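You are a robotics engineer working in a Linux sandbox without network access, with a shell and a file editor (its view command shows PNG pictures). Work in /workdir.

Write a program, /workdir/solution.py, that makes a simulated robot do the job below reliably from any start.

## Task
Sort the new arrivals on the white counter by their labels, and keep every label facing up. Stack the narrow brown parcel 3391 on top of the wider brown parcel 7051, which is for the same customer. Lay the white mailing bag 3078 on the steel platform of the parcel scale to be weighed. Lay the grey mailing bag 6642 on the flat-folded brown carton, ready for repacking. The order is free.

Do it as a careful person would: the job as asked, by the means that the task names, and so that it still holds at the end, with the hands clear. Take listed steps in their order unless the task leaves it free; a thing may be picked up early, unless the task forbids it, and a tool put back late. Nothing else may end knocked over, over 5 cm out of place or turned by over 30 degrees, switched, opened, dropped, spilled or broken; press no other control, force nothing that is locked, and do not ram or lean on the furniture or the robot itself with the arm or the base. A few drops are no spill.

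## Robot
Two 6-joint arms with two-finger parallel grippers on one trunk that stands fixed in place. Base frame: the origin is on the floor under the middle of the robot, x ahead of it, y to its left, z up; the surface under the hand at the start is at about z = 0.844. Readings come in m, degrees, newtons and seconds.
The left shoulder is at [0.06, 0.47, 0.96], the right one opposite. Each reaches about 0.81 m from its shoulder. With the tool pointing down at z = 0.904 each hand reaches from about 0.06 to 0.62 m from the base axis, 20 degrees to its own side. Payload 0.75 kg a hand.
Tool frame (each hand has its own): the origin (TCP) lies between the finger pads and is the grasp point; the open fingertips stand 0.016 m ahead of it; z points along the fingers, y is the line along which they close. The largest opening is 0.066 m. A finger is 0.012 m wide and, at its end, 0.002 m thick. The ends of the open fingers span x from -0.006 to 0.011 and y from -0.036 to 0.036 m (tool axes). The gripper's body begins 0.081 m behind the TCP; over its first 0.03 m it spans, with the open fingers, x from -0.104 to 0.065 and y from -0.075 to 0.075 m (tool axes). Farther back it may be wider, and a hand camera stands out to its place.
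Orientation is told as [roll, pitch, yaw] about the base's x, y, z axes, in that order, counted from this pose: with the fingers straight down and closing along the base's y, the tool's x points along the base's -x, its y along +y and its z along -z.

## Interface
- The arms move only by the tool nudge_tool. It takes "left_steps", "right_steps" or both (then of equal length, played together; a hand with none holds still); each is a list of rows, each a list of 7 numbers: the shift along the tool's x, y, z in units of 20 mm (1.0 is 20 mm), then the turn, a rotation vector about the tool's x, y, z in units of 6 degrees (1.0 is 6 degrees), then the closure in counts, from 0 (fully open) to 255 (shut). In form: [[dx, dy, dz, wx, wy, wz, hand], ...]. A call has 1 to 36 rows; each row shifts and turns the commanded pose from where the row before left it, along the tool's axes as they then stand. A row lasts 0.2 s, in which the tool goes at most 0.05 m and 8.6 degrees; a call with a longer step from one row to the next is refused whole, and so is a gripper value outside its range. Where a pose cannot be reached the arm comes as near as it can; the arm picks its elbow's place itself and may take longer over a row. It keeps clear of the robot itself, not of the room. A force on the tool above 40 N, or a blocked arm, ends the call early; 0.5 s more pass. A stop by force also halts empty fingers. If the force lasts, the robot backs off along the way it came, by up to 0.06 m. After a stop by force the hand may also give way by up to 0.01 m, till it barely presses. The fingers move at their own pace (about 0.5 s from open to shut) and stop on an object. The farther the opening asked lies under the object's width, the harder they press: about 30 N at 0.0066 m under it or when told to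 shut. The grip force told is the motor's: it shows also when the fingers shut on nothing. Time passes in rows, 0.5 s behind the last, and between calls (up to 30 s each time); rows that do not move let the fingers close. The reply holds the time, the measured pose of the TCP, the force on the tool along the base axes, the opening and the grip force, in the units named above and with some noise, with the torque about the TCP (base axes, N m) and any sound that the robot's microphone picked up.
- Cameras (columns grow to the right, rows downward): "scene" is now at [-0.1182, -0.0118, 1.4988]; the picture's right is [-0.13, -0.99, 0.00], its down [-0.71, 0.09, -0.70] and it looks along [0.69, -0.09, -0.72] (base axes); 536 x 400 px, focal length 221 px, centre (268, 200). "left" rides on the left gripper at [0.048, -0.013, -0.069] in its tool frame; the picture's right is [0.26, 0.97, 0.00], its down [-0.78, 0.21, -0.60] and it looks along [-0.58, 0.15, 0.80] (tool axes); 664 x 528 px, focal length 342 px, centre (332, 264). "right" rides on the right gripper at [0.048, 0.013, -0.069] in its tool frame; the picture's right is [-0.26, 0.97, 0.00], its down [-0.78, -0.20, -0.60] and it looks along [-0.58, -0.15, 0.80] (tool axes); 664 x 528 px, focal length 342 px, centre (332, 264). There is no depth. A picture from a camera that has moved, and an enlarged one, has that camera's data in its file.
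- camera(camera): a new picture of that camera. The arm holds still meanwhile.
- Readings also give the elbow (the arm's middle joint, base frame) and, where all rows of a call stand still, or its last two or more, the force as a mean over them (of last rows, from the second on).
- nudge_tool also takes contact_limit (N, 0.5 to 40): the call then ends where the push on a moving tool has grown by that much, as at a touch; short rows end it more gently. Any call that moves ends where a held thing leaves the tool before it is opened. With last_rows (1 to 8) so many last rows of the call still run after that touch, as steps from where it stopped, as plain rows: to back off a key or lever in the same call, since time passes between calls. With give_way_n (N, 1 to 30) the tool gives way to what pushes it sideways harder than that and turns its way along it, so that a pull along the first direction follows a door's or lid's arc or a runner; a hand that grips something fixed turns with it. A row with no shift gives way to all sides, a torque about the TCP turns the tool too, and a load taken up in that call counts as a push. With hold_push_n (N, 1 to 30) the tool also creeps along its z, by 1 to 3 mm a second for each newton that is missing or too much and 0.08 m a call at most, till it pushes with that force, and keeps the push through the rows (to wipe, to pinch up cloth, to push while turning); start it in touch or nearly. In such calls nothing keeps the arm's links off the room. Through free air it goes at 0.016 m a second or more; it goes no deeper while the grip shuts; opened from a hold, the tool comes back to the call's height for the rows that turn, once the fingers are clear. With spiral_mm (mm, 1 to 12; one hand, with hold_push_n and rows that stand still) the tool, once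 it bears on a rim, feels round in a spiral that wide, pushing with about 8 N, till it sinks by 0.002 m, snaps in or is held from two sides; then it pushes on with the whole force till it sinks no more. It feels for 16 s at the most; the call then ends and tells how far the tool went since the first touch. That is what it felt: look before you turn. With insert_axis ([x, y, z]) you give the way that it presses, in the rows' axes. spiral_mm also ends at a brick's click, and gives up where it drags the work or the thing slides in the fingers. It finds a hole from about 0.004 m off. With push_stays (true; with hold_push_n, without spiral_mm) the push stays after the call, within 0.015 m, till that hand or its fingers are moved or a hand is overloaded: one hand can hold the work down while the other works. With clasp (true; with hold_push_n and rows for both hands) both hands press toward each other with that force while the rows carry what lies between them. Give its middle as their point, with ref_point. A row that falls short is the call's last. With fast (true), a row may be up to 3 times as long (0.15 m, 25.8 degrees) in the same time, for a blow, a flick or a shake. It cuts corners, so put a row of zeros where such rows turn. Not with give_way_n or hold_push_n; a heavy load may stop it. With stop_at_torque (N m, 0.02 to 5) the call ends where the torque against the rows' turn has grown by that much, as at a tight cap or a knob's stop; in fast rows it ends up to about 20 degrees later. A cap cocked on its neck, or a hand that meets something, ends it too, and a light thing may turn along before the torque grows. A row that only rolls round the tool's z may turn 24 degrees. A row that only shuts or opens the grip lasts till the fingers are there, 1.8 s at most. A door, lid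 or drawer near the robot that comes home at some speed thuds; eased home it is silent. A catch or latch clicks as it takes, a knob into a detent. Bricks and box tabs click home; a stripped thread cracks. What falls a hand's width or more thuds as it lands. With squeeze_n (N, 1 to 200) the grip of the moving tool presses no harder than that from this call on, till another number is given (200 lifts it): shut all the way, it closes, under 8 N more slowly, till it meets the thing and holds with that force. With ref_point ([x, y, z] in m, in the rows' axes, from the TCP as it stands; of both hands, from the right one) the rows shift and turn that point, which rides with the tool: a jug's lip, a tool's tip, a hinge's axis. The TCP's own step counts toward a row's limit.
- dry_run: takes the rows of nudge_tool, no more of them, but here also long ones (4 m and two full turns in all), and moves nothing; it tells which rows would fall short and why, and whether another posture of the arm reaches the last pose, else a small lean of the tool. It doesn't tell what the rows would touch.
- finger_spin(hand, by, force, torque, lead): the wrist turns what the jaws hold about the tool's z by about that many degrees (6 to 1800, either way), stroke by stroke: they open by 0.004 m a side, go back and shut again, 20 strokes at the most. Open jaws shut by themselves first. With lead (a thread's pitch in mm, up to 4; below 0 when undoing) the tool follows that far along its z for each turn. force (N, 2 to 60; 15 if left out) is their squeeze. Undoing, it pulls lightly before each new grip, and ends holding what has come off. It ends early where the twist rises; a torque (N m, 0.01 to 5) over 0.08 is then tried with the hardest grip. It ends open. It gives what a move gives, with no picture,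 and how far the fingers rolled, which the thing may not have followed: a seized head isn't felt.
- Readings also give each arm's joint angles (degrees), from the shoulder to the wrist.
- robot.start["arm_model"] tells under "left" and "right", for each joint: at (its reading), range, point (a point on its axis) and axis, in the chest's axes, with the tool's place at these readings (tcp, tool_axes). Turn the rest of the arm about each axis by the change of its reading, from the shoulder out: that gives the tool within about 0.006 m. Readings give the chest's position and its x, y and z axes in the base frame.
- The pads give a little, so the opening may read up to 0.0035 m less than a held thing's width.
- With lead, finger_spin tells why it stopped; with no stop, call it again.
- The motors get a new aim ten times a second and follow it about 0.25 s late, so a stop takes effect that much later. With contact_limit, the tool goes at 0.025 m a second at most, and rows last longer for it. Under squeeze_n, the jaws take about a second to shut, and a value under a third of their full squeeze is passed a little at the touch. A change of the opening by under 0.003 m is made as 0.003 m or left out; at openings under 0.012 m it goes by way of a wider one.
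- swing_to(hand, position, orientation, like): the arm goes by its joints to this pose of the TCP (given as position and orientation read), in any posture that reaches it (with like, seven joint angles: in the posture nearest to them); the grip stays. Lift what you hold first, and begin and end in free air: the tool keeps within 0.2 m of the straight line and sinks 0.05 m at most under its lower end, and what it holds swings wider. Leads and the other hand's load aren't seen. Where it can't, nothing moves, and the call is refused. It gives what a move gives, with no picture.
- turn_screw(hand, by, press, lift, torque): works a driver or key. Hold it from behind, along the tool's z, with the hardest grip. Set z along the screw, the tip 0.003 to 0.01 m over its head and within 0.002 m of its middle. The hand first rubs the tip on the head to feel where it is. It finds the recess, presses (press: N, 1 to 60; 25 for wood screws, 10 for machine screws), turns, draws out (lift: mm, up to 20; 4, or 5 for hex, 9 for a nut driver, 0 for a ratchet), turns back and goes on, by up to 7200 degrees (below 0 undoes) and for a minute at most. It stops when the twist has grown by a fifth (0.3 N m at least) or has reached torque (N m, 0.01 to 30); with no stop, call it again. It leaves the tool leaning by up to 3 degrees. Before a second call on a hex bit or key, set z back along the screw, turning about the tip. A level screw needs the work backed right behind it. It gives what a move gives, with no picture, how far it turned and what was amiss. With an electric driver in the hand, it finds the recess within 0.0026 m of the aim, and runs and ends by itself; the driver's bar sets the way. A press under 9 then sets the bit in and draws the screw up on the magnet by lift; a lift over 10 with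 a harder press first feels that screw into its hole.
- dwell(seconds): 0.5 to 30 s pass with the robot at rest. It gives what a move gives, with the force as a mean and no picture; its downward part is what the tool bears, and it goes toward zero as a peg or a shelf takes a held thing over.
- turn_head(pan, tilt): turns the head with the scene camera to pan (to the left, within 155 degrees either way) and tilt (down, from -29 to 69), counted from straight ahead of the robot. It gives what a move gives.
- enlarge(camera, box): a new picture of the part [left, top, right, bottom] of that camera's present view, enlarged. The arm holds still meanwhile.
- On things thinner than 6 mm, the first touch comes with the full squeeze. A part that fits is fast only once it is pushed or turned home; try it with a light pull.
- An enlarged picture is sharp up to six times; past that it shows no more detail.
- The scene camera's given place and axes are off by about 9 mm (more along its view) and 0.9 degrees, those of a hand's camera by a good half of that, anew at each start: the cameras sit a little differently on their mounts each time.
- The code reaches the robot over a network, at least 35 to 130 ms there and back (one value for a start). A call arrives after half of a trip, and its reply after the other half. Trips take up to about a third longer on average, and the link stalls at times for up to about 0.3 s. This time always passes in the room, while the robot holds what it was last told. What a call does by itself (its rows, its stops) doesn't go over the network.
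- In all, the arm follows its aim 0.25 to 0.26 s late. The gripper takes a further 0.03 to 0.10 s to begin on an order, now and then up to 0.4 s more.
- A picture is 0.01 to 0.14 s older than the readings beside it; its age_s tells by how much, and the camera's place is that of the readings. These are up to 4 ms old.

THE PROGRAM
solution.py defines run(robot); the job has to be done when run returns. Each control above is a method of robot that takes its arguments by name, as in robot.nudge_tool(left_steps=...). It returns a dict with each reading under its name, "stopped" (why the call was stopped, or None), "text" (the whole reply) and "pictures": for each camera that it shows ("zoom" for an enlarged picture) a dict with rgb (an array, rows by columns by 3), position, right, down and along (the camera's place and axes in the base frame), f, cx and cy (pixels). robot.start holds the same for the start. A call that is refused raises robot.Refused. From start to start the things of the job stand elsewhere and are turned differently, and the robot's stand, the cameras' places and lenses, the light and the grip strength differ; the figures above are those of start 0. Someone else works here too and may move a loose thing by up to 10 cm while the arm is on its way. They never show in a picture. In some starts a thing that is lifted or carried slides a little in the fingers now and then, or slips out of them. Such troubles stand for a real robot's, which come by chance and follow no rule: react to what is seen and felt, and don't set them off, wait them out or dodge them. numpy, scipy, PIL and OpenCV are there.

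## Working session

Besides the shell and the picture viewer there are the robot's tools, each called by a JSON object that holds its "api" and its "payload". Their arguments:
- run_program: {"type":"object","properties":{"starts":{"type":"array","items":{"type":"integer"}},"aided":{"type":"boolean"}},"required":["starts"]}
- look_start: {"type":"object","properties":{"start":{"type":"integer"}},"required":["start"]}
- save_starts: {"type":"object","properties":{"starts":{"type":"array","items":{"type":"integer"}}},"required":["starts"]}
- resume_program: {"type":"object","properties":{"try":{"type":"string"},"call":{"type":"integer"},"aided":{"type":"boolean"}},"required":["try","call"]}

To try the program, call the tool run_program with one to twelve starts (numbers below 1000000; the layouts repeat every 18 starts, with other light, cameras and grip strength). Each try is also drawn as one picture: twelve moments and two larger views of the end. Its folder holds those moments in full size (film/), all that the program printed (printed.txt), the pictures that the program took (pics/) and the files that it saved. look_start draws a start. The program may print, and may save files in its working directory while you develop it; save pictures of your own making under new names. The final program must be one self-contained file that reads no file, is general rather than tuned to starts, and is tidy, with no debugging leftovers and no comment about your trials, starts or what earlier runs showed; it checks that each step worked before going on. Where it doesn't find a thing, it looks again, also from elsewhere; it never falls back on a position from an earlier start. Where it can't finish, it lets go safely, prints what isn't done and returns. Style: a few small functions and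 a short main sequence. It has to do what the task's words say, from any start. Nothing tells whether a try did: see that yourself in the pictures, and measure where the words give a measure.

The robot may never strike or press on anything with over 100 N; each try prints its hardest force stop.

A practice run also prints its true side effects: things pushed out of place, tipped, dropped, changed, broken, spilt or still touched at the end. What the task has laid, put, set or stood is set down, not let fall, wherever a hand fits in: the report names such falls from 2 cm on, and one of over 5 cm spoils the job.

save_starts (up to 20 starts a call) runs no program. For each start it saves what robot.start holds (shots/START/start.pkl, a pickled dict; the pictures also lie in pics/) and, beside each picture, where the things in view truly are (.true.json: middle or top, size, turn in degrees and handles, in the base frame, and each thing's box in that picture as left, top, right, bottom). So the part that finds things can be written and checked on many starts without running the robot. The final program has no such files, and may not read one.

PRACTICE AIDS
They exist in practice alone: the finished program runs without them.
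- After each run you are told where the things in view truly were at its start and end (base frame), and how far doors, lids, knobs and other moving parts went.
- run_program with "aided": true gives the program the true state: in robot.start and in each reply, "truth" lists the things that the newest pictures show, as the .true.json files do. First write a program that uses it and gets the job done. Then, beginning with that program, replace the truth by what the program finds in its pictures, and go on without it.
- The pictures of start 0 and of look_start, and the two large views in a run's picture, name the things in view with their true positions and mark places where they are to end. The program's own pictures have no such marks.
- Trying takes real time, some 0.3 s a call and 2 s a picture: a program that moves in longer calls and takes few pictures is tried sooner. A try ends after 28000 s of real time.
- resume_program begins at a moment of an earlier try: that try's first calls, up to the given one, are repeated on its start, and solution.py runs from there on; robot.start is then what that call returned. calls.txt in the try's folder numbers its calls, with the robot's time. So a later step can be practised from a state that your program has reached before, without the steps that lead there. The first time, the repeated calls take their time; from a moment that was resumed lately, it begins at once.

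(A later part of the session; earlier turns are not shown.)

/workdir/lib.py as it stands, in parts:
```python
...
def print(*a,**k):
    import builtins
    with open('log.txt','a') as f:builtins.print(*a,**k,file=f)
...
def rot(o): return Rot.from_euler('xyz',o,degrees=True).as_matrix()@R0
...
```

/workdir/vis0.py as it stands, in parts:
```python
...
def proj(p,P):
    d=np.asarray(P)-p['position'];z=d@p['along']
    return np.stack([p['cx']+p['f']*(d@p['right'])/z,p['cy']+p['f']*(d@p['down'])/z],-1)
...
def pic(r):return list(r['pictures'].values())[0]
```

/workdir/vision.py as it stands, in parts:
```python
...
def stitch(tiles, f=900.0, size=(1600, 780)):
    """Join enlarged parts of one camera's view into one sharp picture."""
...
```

View /workdir/v/b.png

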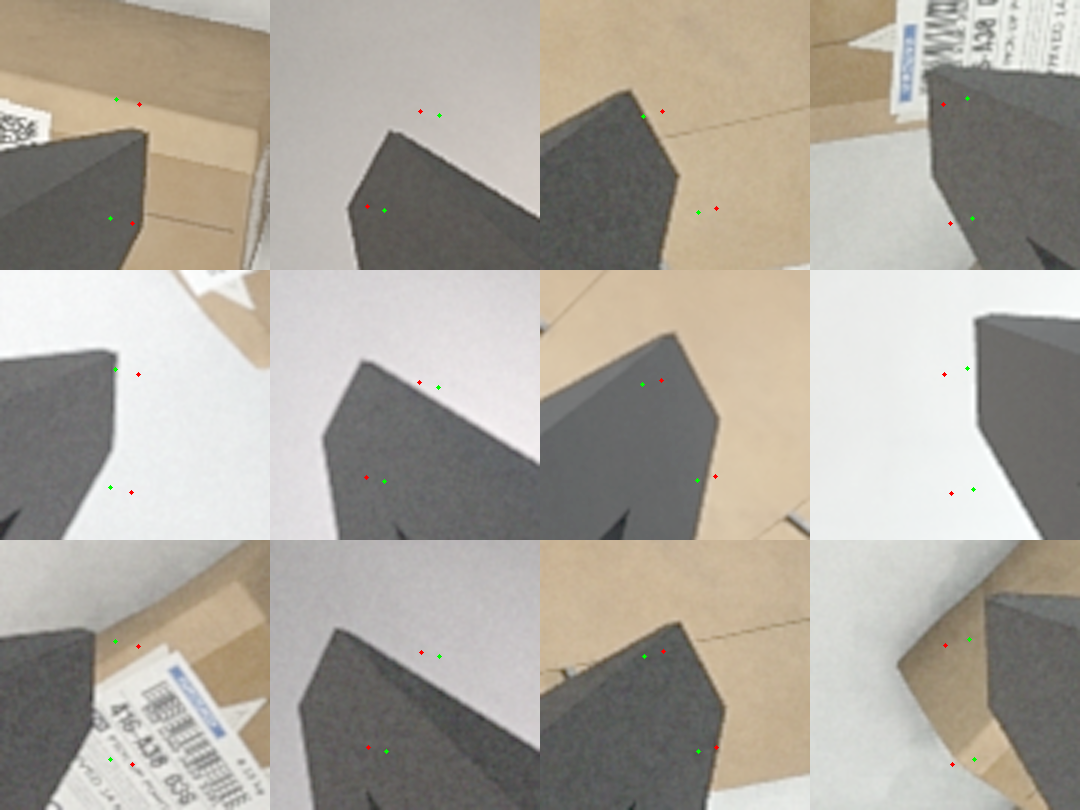

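```bash
cd /workdir && ls && cat lib.py && cat p2.py && cat p3.py && cat vision.py && cat vis0.py && cat mk.sh && nproc && free -g
```

```text
lib.py
mk.sh
mont.py
p1.py
p2.py
p3.py
p3b.py
pics
runs
shots
solution.py
start0
v
vis0.py
vision.py
import numpy as np, cv2, pickle, json
from scipy.spatial.transform import Rotation as Rot
def print(*a,**k):
    import builtins
    with open('log.txt','a') as f:builtins.print(*a,**k,file=f)
R0=np.diag([-1.,1.,-1.])
def rot(o): return Rot.from_euler('xyz',o,degrees=True).as_matrix()@R0
def ori(R): return Rot.from_matrix(R@R0.T).as_euler('xyz',degrees=True)
class Arm:
    def __init__(s,robot,side,st):
        s.r=robot;s.side=side;s.st=st
        s.p=np.array(st['last'][side+'_position']);s.R=rot(st['last'][side+'_orientation']);s.g=0
    def pose(s):
        l=s.st['last'];return np.array(l[s.side+'_position']),rot(l[s.side+'_orientation'])
    def rows(s,p0,R0_,p,R,step=0.03,ang=7,g=None,n=None):
        rv=Rot.from_matrix(R0_.T@R).as_rotvec()
        n=n or max(1,int(np.ceil(max(np.linalg.norm(p-p0)/step,np.degrees(np.linalg.norm(rv))/ang))))
        out=[];Rc=R0_.copy()
        for i in range(n):
            d=Rc.T@(p-p0)/n
            out.append([*(d/0.02),*(np.degrees(rv)/n/6),s.g if g is None else g])
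            Rc=Rc@Rot.from_rotvec(rv/n).as_matrix()
        return [[float(x) for x in r] for r in out]
    def go(s,p,R=None,step=0.03,still=0,g=None,**kw):
        p=np.array(p,float)
        if R is None:R=s.R
        if g is not None:s.g=g
        rows=s.rows(s.p,s.R,p,R,step)+[[0,0,0,0,0,0,s.g]]*still
        while rows:
            r=s.r.nudge_tool(**{s.side+'_steps':rows[:36]},**kw);rows=rows[36:]
            s.st['last']=r
            if r['stopped']:break
        s.p=p;s.R=R
        print(s.side,'cmd',np.round(p,4),np.round(ori(R),1),'got',r[s.side+'_position'],r[s.side+'_orientation'],'F',r[s.side+'_force'],'gap',r[s.side+'_finger_gap'],r[s.side+'_gripper_force'],r['stopped'],'t',r['time_s'],'q',np.round(r[s.side+'_joint angles']).astype(int))
        ex={k:v for k,v in r.items() if not any(k.endswith(e) for e in ('_position','_orientation','_force','_ft_torque','_gap','joint angles','_elbow','text','time_s','stopped','pictures','truth','chest position','chest axes','tilt','z of','mean force'))}
        if ex:print('   EXTRA',ex)
        return r
def thing(r,name):return [o for o in r['truth'] if o['name']==name]
def frame(z,y):
    z=np.array(z,float);z/=np.linalg.norm(z);y=np.array(y,float);y-=z*(y@z);y/=np.linalg.norm(y)
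    return np.column_stack([np.cross(y,z),y,z])
def zoom(robot,st,p,w=90):
    c=robot.start['pictures']['scene'];d=np.array(p)-c['position'];z=d@c['along']
    u=c['cx']+c['f']*(d@c['right'])/z;v=c['cy']+c['f']*(d@c['down'])/z
    return robot.enlarge(camera='scene',box=[int(u-w/2),int(v-w*.373),int(u+w/2),int(v+w*.373)])
def bags(r):
    for o in r.get('truth',[]):
        if o['name']=='mailing bag':print('   bag',o['centre'],o['top_z'],end=' ')
    print()
Z=np.array([0,0,1.])
def cnt(gap):return int(round(255*(1-gap/0.066)))
def reach(side,p,R):
    return np.linalg.norm(np.array(p)-0.2*R[:,2]-[0.06,0.47 if side=='left' else -0.47,0.96])
def settle(A,p,R=None,step=0.03,tol=0.004,**kw):
    p=np.array(p,float);A.go(p,R,step=step,**kw)
    for i in range(2):
        e=p-A.pose()[0]
        if np.linalg.norm(e)<tol:break
        A.go(A.p+e)
def lean(side,p,y,free=True,base=None):
    out=np.array(p)-[0.06,0.47 if side=='left' else -0.47,0];out[2]=0;out/=np.linalg.norm(out)
    y=np.array(y,float);d=np.cross(y,Z);d*=np.sign(d@out)
    for t in range(0,50,2):
        z=-Z*np.cos(np.radians(t))+d*np.sin(np.radians(t))
        R=frame(z if base is None else z+base,y)
        if reach(side,p,R)<0.58:break
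    return R
def SH(side):return np.array([0.06,0.47 if side=='left' else -0.47,0.96])
def tool(heading,tilt):
    return Rot.from_euler('yz',[-tilt,heading],degrees=True).as_matrix()@R0
def hv(a):return np.array([np.cos(np.radians(a)),np.sin(np.radians(a)),0])
def wrist_bend(side,p,R):
    w=np.array(p)-0.2*R[:,2]-SH(side);d=np.linalg.norm(w);r=np.hypot(*w[:2])
    a=np.arccos(np.clip((0.3**2+d*d-0.306**2)/(0.6*d),-1,1));s=np.arctan2(w[2],r)-a
    f=np.array([w[0]/r*np.cos(s),w[1]/r*np.cos(s),np.sin(s)])
    return np.degrees(np.arccos(f@R[:,2]))
def wrap(a,per=360):return (a+per/2)%per-per/2
def plan(nc,nyaw,wc,wyaw):
    out=[]
    for side in('left','right'):
        S=SH(side)
        for head in (nyaw,nyaw+180):
            phi=wrap(head-np.degrees(np.arctan2(nc[1]-S[1],nc[0]-S[0])))
            if abs(phi)>110:continue
            for tilt in (25,30,35,40,45,50):
                Rg=tool(head,tilt);pg=np.array([nc[0],nc[1],0.901])-hv(head)*0.018
                if reach(side,pg+Z*0.13,Rg)>0.59:continue
                b=min(wrist_bend(side,pg,Rg),wrist_bend(side,pg+Z*0.13,Rg));b2=wrist_bend(side,pg+Z*0.13,Rg)
                rad=np.degrees(np.arctan2(wc[1]-S[1],wc[0]-S[0]))
                for dh in range(-60,61,5):
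                    hp=rad+dh;Rp=tool(hp,tilt);pp=np.array([wc[0],wc[1],0.995])-hv(hp)*0.018
                    short=max(0,reach(side,pp+Z*0.025,Rp)-0.592)
                    cost=short*100+max(0,abs(wrap(hp-wyaw,180))-15)/60+tilt/50+max(0,25-b)/10+max(0,b2-100)/10+abs(phi)/180
                    out.append((cost,side,wrap(head),tilt,round(phi),round(b),round(b2),round(wrap(hp)),round(wrap(hp-wyaw,180)),round(short,3)))
    return min(out)
def finish(robot,st,A,g,name):
    A.go(A.p+[0,0,0.13],step=0.03)
    A.go([0.3,0.55*np.sign(g[1]),1.1],rot([0,0,0]),step=0.045)
    r=zoom(robot,st,g,w=110)
    o=min(thing(r,'mailing bag'),key=lambda o:np.linalg.norm(np.array(o['centre'])-g))
    c=np.array(o['corners']);print('RES',A.side,name,'off',np.round(np.array(o['centre'])-g,3),'top',round(o['top_z']-g[2],3),'area',round(cv2.contourArea(np.float32(c[:,:2])),4))
def pinch(robot,st,A,c,g,y,gap,off,name):
    c=np.array([c[0]+off,c[1],0.86]);R=lean(A.side,c+Z*0.03,y)
    A.go(c+[-0.04,0,0.1],R,step=0.04,g=cnt(gap))
    A.go(c+Z*0.03,step=0.02);A.go(c-Z*0.012,step=0.008);A.go(A.p,g=255)
    h=g[2]-0.844
    A.go(c+[-0.04,0,0.11+h],step=0.02)
    A.go(g+[off,0,0.12],step=0.025)
    A.go(g+[off,0,0.012],step=0.012)
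    A.go(A.p,g=0)
    finish(robot,st,A,g,name)
def edge(robot,st,A,c,g,out,gap,lift,tilt,name):
    e=np.array([c[0]-0.076-out+gap/2,c[1],0.86]);y=[1 if A.side=='left' else -1,0,0]
    R=lean(A.side,e+Z*0.05,y,base=np.array([np.tan(np.radians(tilt)),0,0]))
    e=e-R[:,2]*0.016-Z*0.016+Z*gap/2*np.sin(np.radians(tilt))
    A.go(e+[-0.03,0,0.12],R,step=0.04,g=cnt(gap))
    A.go(e+Z*0.06,step=0.02);A.go(e+Z*0.0,step=0.01);A.go(A.p,g=255)
    top=g[2]+0.016+lift
    settle(A,[e[0],e[1],top],step=0.015)
    A.go([g[0]-0.055,g[1],A.p[2]-0.01],step=0.015)
    A.go([g[0]-0.065,g[1],g[2]+0.028],step=0.012)
    A.go(A.p,g=cnt(0.05))
    finish(robot,st,A,g,name)
def run(robot):
    st={'last':robot.start}
    L=Arm(robot,'left',st);R=Arm(robot,'right',st)
    b=sorted(thing(robot.start,'mailing bag'),key=lambda o:o['centre'][1])
    g,w=np.array(b[0]['centre']),np.array(b[1]['centre'])
    ca=np.array(thing(robot.start,'flat-folded carton')[0]['centre'])+Z*0.003;pl=np.array(thing(robot.start,'scale platform')[0]['top'])
    k=round(ca[0]*1000)
    for A,c,t in ((L,w,pl),(R,g,ca)):
        y=[1 if A.side=='left' else -1,0,0]
        if k==396:pinch(robot,st,A,c,t,y,0.066,0,'P short 66')
        if k==392:pinch(robot,st,A,c,t,[0,1,0],0.066,0,'P long 66')
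        if k==412:pinch(robot,st,A,c,t,y,0.05,-0.035,'P short 50 near')
        if k==400:edge(robot,st,A,c,t,0.012,0.04,0.03,0,'E 40 lift3')
        if k==427:edge(robot,st,A,c,t,0.012,0.04,0.06,0,'E 40 lift6')
        if k==417:edge(robot,st,A,c,t,0.012,0.055,0.045,12,'E 55 lift4.5 tilt12')
def run(robot):
    st={'last':robot.start};D={}
    L=Arm(robot,'left',st);R=Arm(robot,'right',st)
    def keep(k,r):
        D[k]={a:b for a,b in r.items() if a!='text'};return r
    keep('start',robot.start)
    L.go([0.27,0.47,1.12],rot([0,0,0]),step=0.045);R.go([0.27,-0.47,1.12],rot([0,0,0]),step=0.045)
    robot.turn_head(pan=0,tilt=47)
    r=keep('scene',robot.camera(camera='scene'));c=r['pictures']['scene'];f=c['f']
    k=0
    for v in(-0.2,0.2):
        for u in(-0.53,0,0.53):
            keep('tile%d'%k,robot.enlarge(camera='scene',box=[int(268+f*(u-.28)),int(200+f*(v-.209)),int(268+f*(u+.28)),int(200+f*(v+.209))]));k+=1
    n,w=sorted(thing(r,'parcel'),key=lambda o:o['size'][0])
    b=sorted(thing(r,'mailing bag'),key=lambda o:o['centre'][1])
    P=plan(n['centre'],n['yaw']+90,w['centre'],w['yaw']+90);print(P);D['plan']=P
    A=L if P[1]=='left' else R;Rg=tool(P[2],P[3]);pg=np.array([*n['centre'][:2],0.901])-hv(P[2])*0.018
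    A.go(pg+Z*0.16,Rg,step=0.045)
    keep('p0',robot.camera(camera=A.side))
    settle(A,pg+Z*0.09);keep('p1',robot.camera(camera=A.side))
    settle(A,pg+Z*0.048,tol=0.002);keep('p2',robot.camera(camera=A.side))
    A.go(pg+Z*0.16);A.go([0.27,SH(A.side)[1],1.12],rot([0,0,0]),step=0.045)
    for A,o in((R,b[0]),(L,b[1])):
        c=np.array([*o['centre'][:2],0.94]);y=[1 if A.side=='left' else -1,0,0]
        Rb=lean(A.side,c,y)
        A.go(c+[-0.08,0,0.06],Rb,step=0.045);A.go(c);keep('bag'+A.side,robot.camera(camera=A.side))
    keep('end',robot.camera(camera='scene'))
    pickle.dump(D,open('data.pkl','wb'))
import cv2
import numpy as np
from scipy.spatial.transform import Rotation

UP = np.array([0.0, 0.0, 1.0])
COUNTER = 0.844


def stitch(tiles, f=900.0, size=(1600, 780)):
    """Join enlarged parts of one camera's view into one sharp picture."""
    cx, cy = size[0] / 2, size[1] / 2
    rgb = np.zeros((size[1], size[0], 3), np.uint8)
    for tile in tiles:
        k = f / tile["f"]
        warp = np.array([[k, 0, cx - k * tile["cx"]], [0, k, cy - k * tile["cy"]]])
        cv2.warpAffine(tile["rgb"], warp, size, dst=rgb, borderMode=cv2.BORDER_TRANSPARENT)
    return dict(tiles[0], rgb=rgb, f=f, cx=cx, cy=cy)
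import pickle,numpy as np,cv2
def proj(p,P):
    d=np.asarray(P)-p['position'];z=d@p['along']
    return np.stack([p['cx']+p['f']*(d@p['right'])/z,p['cy']+p['f']*(d@p['down'])/z],-1)
def rect(p,c,yaw,z,L=0.11,W=0.06,res=0.00025):
    a=np.radians(yaw);u=np.array([np.cos(a),np.sin(a),0]);v=np.array([-np.sin(a),np.cos(a),0])
    s,t=np.meshgrid(np.arange(-L,L,res),np.arange(W,-W,-res))
    P=np.array([c[0],c[1],z])+s[...,None]*u+t[...,None]*v
    uv=proj(p,P).astype(np.float32)
    return cv2.remap(p['rgb'],uv[...,0],uv[...,1],cv2.INTER_CUBIC)
def pic(r):return list(r['pictures'].values())[0]
#!/bin/bash
cat lib.py $1 > solution.py
2
               total        used        free      shared  buff/cache   available
Mem:               3           0           3           0           0           3
Swap:              0           0           0
```

View /workdir/start0/pics/000_scene.png

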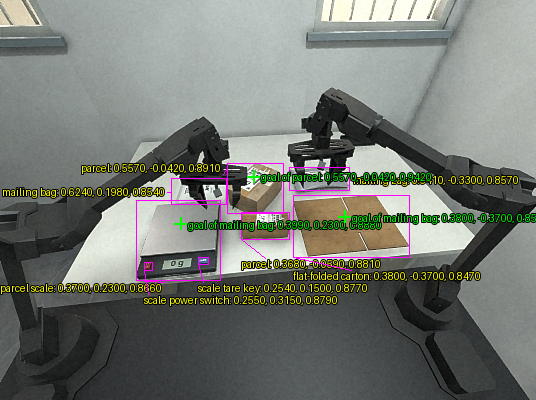

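```bash
cd /workdir && cat mont.py && ls v | head -50 && ls runs && python3 - <<'E'
import pickle,numpy as np,cv2,json
from vision import stitch
from vis0 import *
ims=[]
for k in range(9):
    D=pickle.load(open(f'runs/008_start{k}/data.pkl','rb'))
    s=stitch([pic(D['tile%d'%i]) for i in range(6)])
    cv2.imwrite(f'v/s{k}.png',s['rgb'][...,::-1])
    print(k,D['plan'])
D=pickle.load(open(f'runs/008_start0/data.pkl','rb'))
for o in D['scene']['truth']:print(o)
E
python3 mont.py v/m.png 2 900 v/s0.png v/s1.png v/s2.png v/s3.png v/s4.png v/s5.png
```

```text
import sys,cv2,numpy as np
out=sys.argv[1];cols=int(sys.argv[2]);W=int(sys.argv[3]);fs=sys.argv[4:]
ims=[]
for f in fs:
    im=cv2.imread(f);H=int(W*0.79)
    s=min(W/im.shape[1],H/im.shape[0]);im=cv2.resize(im,None,fx=s,fy=s,interpolation=cv2.INTER_AREA if s<1 else cv2.INTER_CUBIC)
    c=np.zeros((H,W,3),np.uint8);c[:im.shape[0],:im.shape[1]]=im[:H,:W]
    cv2.putText(c,'/'.join(f.split('/')[-3::2]) if f.count('/')>=2 else f,(4,14),0,0.45,(0,0,255),1);ims.append(c)
while len(ims)%cols:ims.append(ims[0]*0)
cv2.imwrite(out,np.vstack([np.hstack(ims[i:i+cols]) for i in range(0,len(ims),cols)]))
a.png
b.png
m0.png
m1.png
m2.png
002_start0
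003_start0
004_start1
005_start1
005_start12
005_start7
006_start1
006_start12
006_start7
007_start1
007_start10
007_start12
007_start13
007_start7
007_start9
008_start0
008_start1
008_start2
008_start3
008_start4
008_start5
008_start6
008_start7
008_start8
009_start7
0 (np.float64(1.0956070811596141), 'left', -95.0, 45, -35, 41, 57, -51, -13, 0)
1 (np.float64(8.845891158248829), 'right', 44.0, 50, -11, 25, 44, 40, 18, np.float64(0.077))
2 (np.float64(0.5665022854562026), 'right', 67.0, 25, 12, 32, 56, 64, -10, 0)
3 (np.float64(1.2513512225684376), 'left', -136.0, 40, -81, 73, 90, -14, -14, 0)
4 (np.float64(1.1452093756840203), 'right', 45.0, 30, -2, 26, 50, 51, -47, 0)
5 (np.float64(0.9313000023441217), 'left', -16.0, 35, 35, 39, 57, -19, -17, 0)
6 (np.float64(1.6468301005051424), 'left', -32.0, 40, 14, 17, 39, -31, 12, 0)
7 (np.float64(1.5781240034794712), 'left', -6.0, 50, 44, 46, 58, -54, 35, 0)
8 (np.float64(5.404023671009294), 'left', -46.0, 50, 9, 11, 28, -43, -5, np.float64(0.03))
{'name': 'parcel', 'centre': [0.368, -0.059, 0.881], 'size': [0.061, 0.164, 0.074], 'yaw': 175.0, 'tilt': 0, 'foot_top_z': [0.844, 0.919]}
{'name': 'parcel', 'centre': [0.557, -0.042, 0.891], 'size': [0.139, 0.199, 0.094], 'yaw': -128.0, 'tilt': 0, 'foot_top_z': [0.844, 0.939]}
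{'name': 'mailing bag', 'centre': [0.624, 0.198, 0.854], 'corners': [[0.71, 0.302, 0.859], [0.551, 0.312, 0.852], [0.537, 0.095, 0.852], [0.696, 0.085, 0.859]], 'top_z': 0.866}
{'name': 'scale platform', 'top': [0.399, 0.23, 0.888], 'size': [0.224, 0.216], 'yaw': -90.0}
{'name': 'mailing bag', 'centre': [0.641, -0.33, 0.857], 'corners': [[0.729, -0.446, 0.851], [0.722, -0.209, 0.852], [0.554, -0.214, 0.871], [0.56, -0.449, 0.865]], 'top_z': 0.879}
{'name': 'flat-folded carton', 'centre': [0.38, -0.37, 0.847], 'size': [0.36, 0.26, 0.006], 'yaw': -90.0, 'tilt': 0, 'foot_top_z': [0.844, 0.85]}
{'name': 'scale power switch', 'centre': [0.255, 0.315, 0.879], 'moves': 'turns', 'axis': [0.0, 1.0, 0.0], 'pivot': [0.254, 0.315, 0.877], 'now': 12.0, 'shut_open': [-12.0, 12.0]}
{'name': 'parcel scale', 'centre': [0.37, 0.23, 0.866], 'size': [0.24, 0.29, 0.044], 'yaw': -90.0, 'tilt': 0, 'foot_top_z': [0.844, 0.888]}
{'name': 'scale tare key', 'centre': [0.254, 0.15, 0.877], 'moves': 'slides', 'axis': [0.0, 0.0, -1.0], 'now': -0.0, 'shut_open': [0.0, 0.002]}
```

View /workdir/v/m.png

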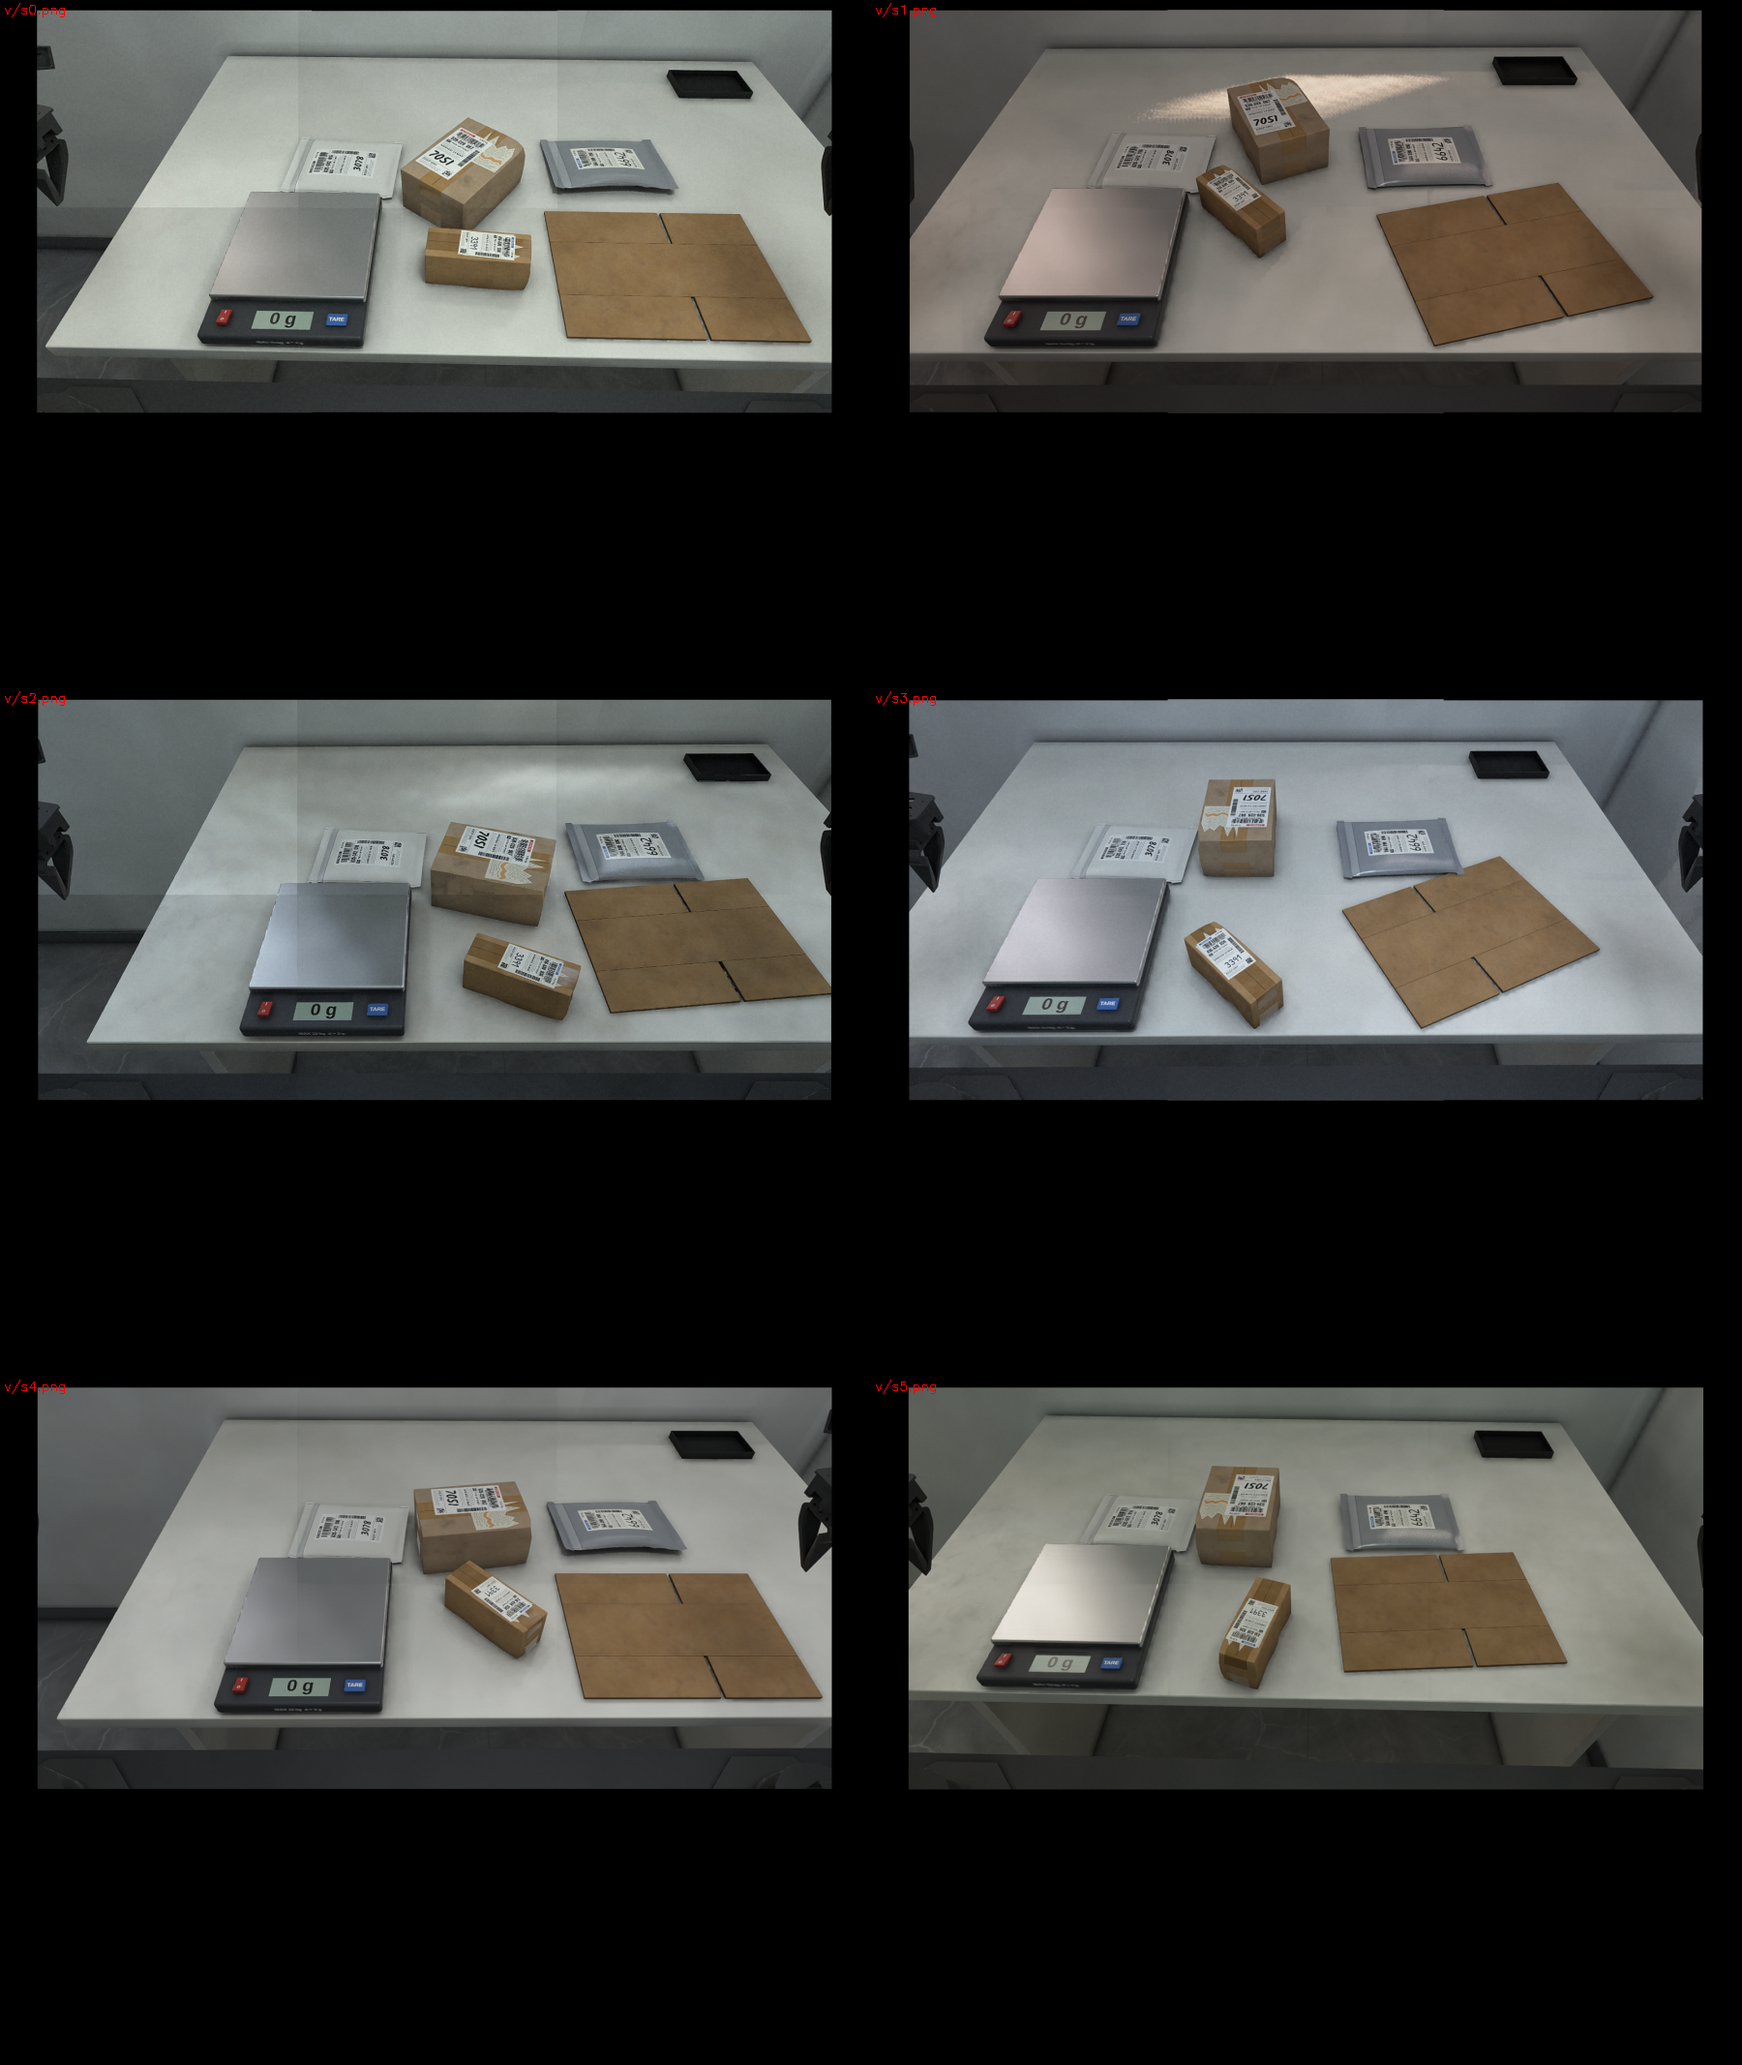

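```bash
cd /workdir && cat > mont.py <<'E'
import sys,cv2,numpy as np
out=sys.argv[1];cols=int(sys.argv[2]);W=int(sys.argv[3]);fs=sys.argv[4:]
ims=[]
i0=cv2.imread(fs[0]);H=int(W*i0.shape[0]/i0.shape[1])
for f in fs:
    im=cv2.imread(f)
    s=min(W/im.shape[1],H/im.shape[0]);im=cv2.resize(im,None,fx=s,fy=s,interpolation=cv2.INTER_AREA if s<1 else cv2.INTER_CUBIC)
    c=np.zeros((H,W,3),np.uint8);c[:im.shape[0],:im.shape[1]]=im[:H,:W]
    cv2.putText(c,'/'.join(f.split('/')[-3::2]) if f.count('/')>=2 else f,(4,14),0,0.45,(0,0,255),1);ims.append(c)
while len(ims)%cols:ims.append(ims[0]*0)
cv2.imwrite(out,np.vstack([np.hstack(ims[i:i+cols]) for i in range(0,len(ims),cols)]))
E
python3 - <<'E'
import pickle,numpy as np,cv2,json
from vis0 import *
for k in range(9):
    D=pickle.load(open(f'runs/008_start{k}/data.pkl','rb'))
    for j in range(3):cv2.imwrite(f'v/h{k}_{j}.png',pic(D['p%d'%j])['rgb'][...,::-1])
E
python3 mont.py v/m.png 4 420 v/h0_1.png v/h0_2.png v/h2_1.png v/h2_2.png v/h3_1.png v/h3_2.png v/h4_1.png v/h4_2.png v/h6_1.png v/h6_2.png v/h7_1.png v/h7_2.png v/h8_1.png v/h8_2.png v/h1_1.png v/h1_2.png
```

```text
(no output)
```

View /workdir/v/m.png

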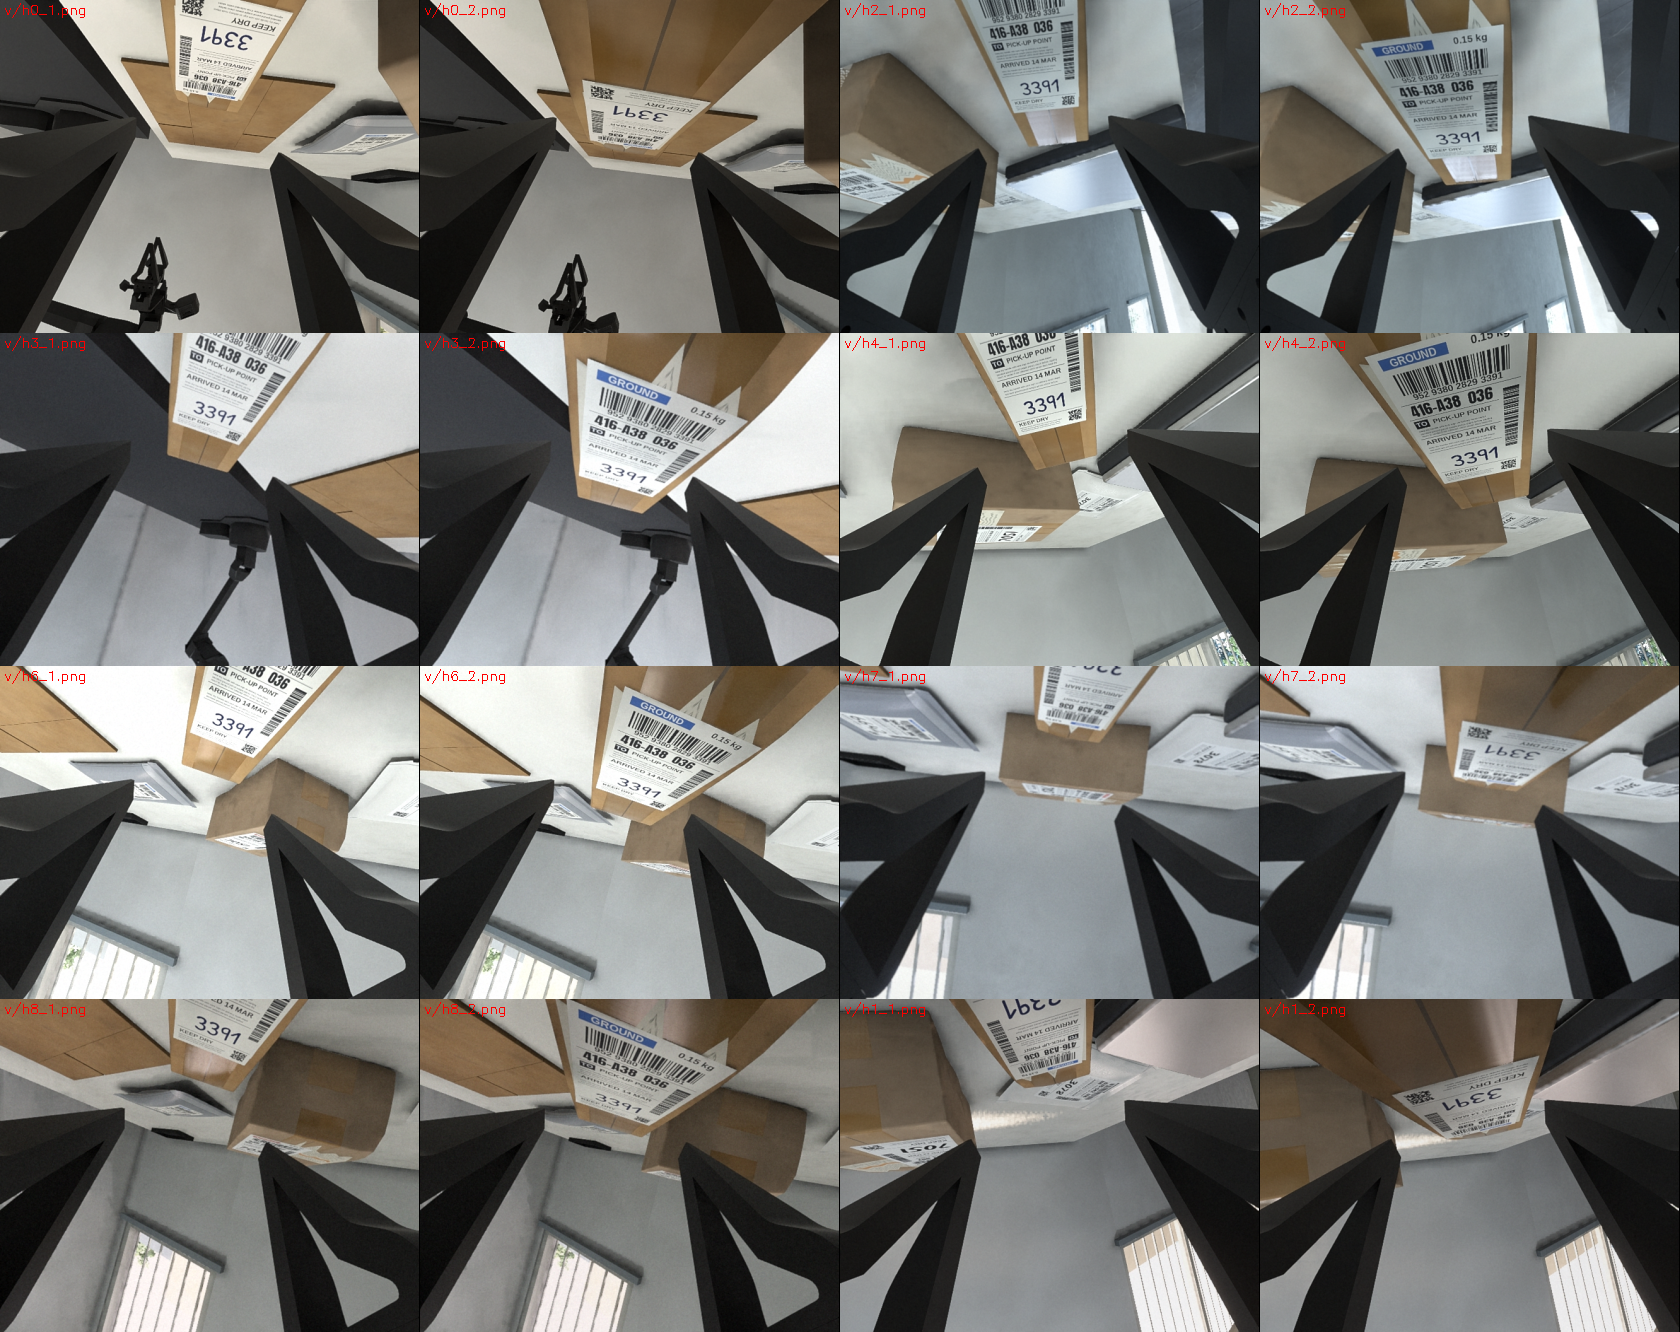

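```bash
cd /workdir && cat > t1.py <<'E'
import pickle,numpy as np,cv2
from vis0 import *
from lib import rot
from builtins import print
rows=[]
for side in('left','right'):
  for sg in(-1,1):
    row=[]
    for k in range(9):
        D=pickle.load(open(f'runs/008_start{k}/data.pkl','rb'));s=D['start']
        c=s['pictures'][side];p=np.array(s[side+'_position']);R=rot(s[side+'_orientation'])
        u=proj(c,p+R@[0.006,sg*0.034,0.016])
        ims=[c['rgb'],pic(D['bag'+side])['rgb']]
        if D['plan'][1]==side:ims+=[pic(D['p%d'%j])['rgb'] for j in range(3)]
        m=np.max([i.mean(2) for i in ims],0).astype(np.uint8)
        x,y=np.round(u).astype(int)
        row.append(np.vstack([cv2.resize(i[y-32:y+32,x-32:x+32],None,fx=3,fy=3,interpolation=cv2.INTER_NEAREST) for i in(c['rgb'][...,::-1],np.dstack([m]*3))]))
        if sg==1:print(side,k,c['f'],c['rgb'].shape,np.round(R.T@(c['position']-p),4),s[side+'_finger_gap'])
    rows.append(np.hstack(row))
cv2.imwrite('v/a.png',np.vstack(rows))
E
python3 t1.py
```

```text
left 0 342.0 (528, 664, 3) [ 0.048  -0.0132 -0.0688] 0.066
left 1 342.0 (528, 664, 3) [ 0.049  -0.013  -0.0681] 0.066
left 2 342.0 (528, 664, 3) [ 0.0483 -0.0132 -0.0685] 0.0661
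left 3 342.0 (528, 664, 3) [ 0.0483 -0.0133 -0.069 ] 0.0659
left 4 342.0 (528, 664, 3) [ 0.048  -0.0127 -0.0688] 0.066
left 5 342.0 (528, 664, 3) [ 0.048  -0.0128 -0.0686] 0.066
left 6 342.0 (528, 664, 3) [ 0.0481 -0.0132 -0.0688] 0.066
left 7 342.0 (528, 664, 3) [ 0.0479 -0.013  -0.0689] 0.066
left 8 342.0 (528, 664, 3) [ 0.0482 -0.0129 -0.0689] 0.066
right 0 342.0 (528, 664, 3) [ 0.0475  0.0128 -0.0682] 0.066
right 1 342.0 (528, 664, 3) [ 0.0473  0.013  -0.0684] 0.066
right 2 342.0 (528, 664, 3) [ 0.0439  0.0117 -0.0631] 0.0661
right 3 342.0 (528, 664, 3) [ 0.0473  0.0129 -0.0684] 0.0659
right 4 342.0 (528, 664, 3) [ 0.0474  0.0129 -0.0684] 0.066
right 5 342.0 (528, 664, 3) [ 0.0475  0.0131 -0.0683] 0.066
right 6 342.0 (528, 664, 3) [ 0.0476  0.0129 -0.0684] 0.066
right 7 342.0 (528, 664, 3) [ 0.0476  0.013  -0.0683] 0.066
right 8 342.0 (528, 664, 3) [ 0.0478  0.0127 -0.0684] 0.066
```

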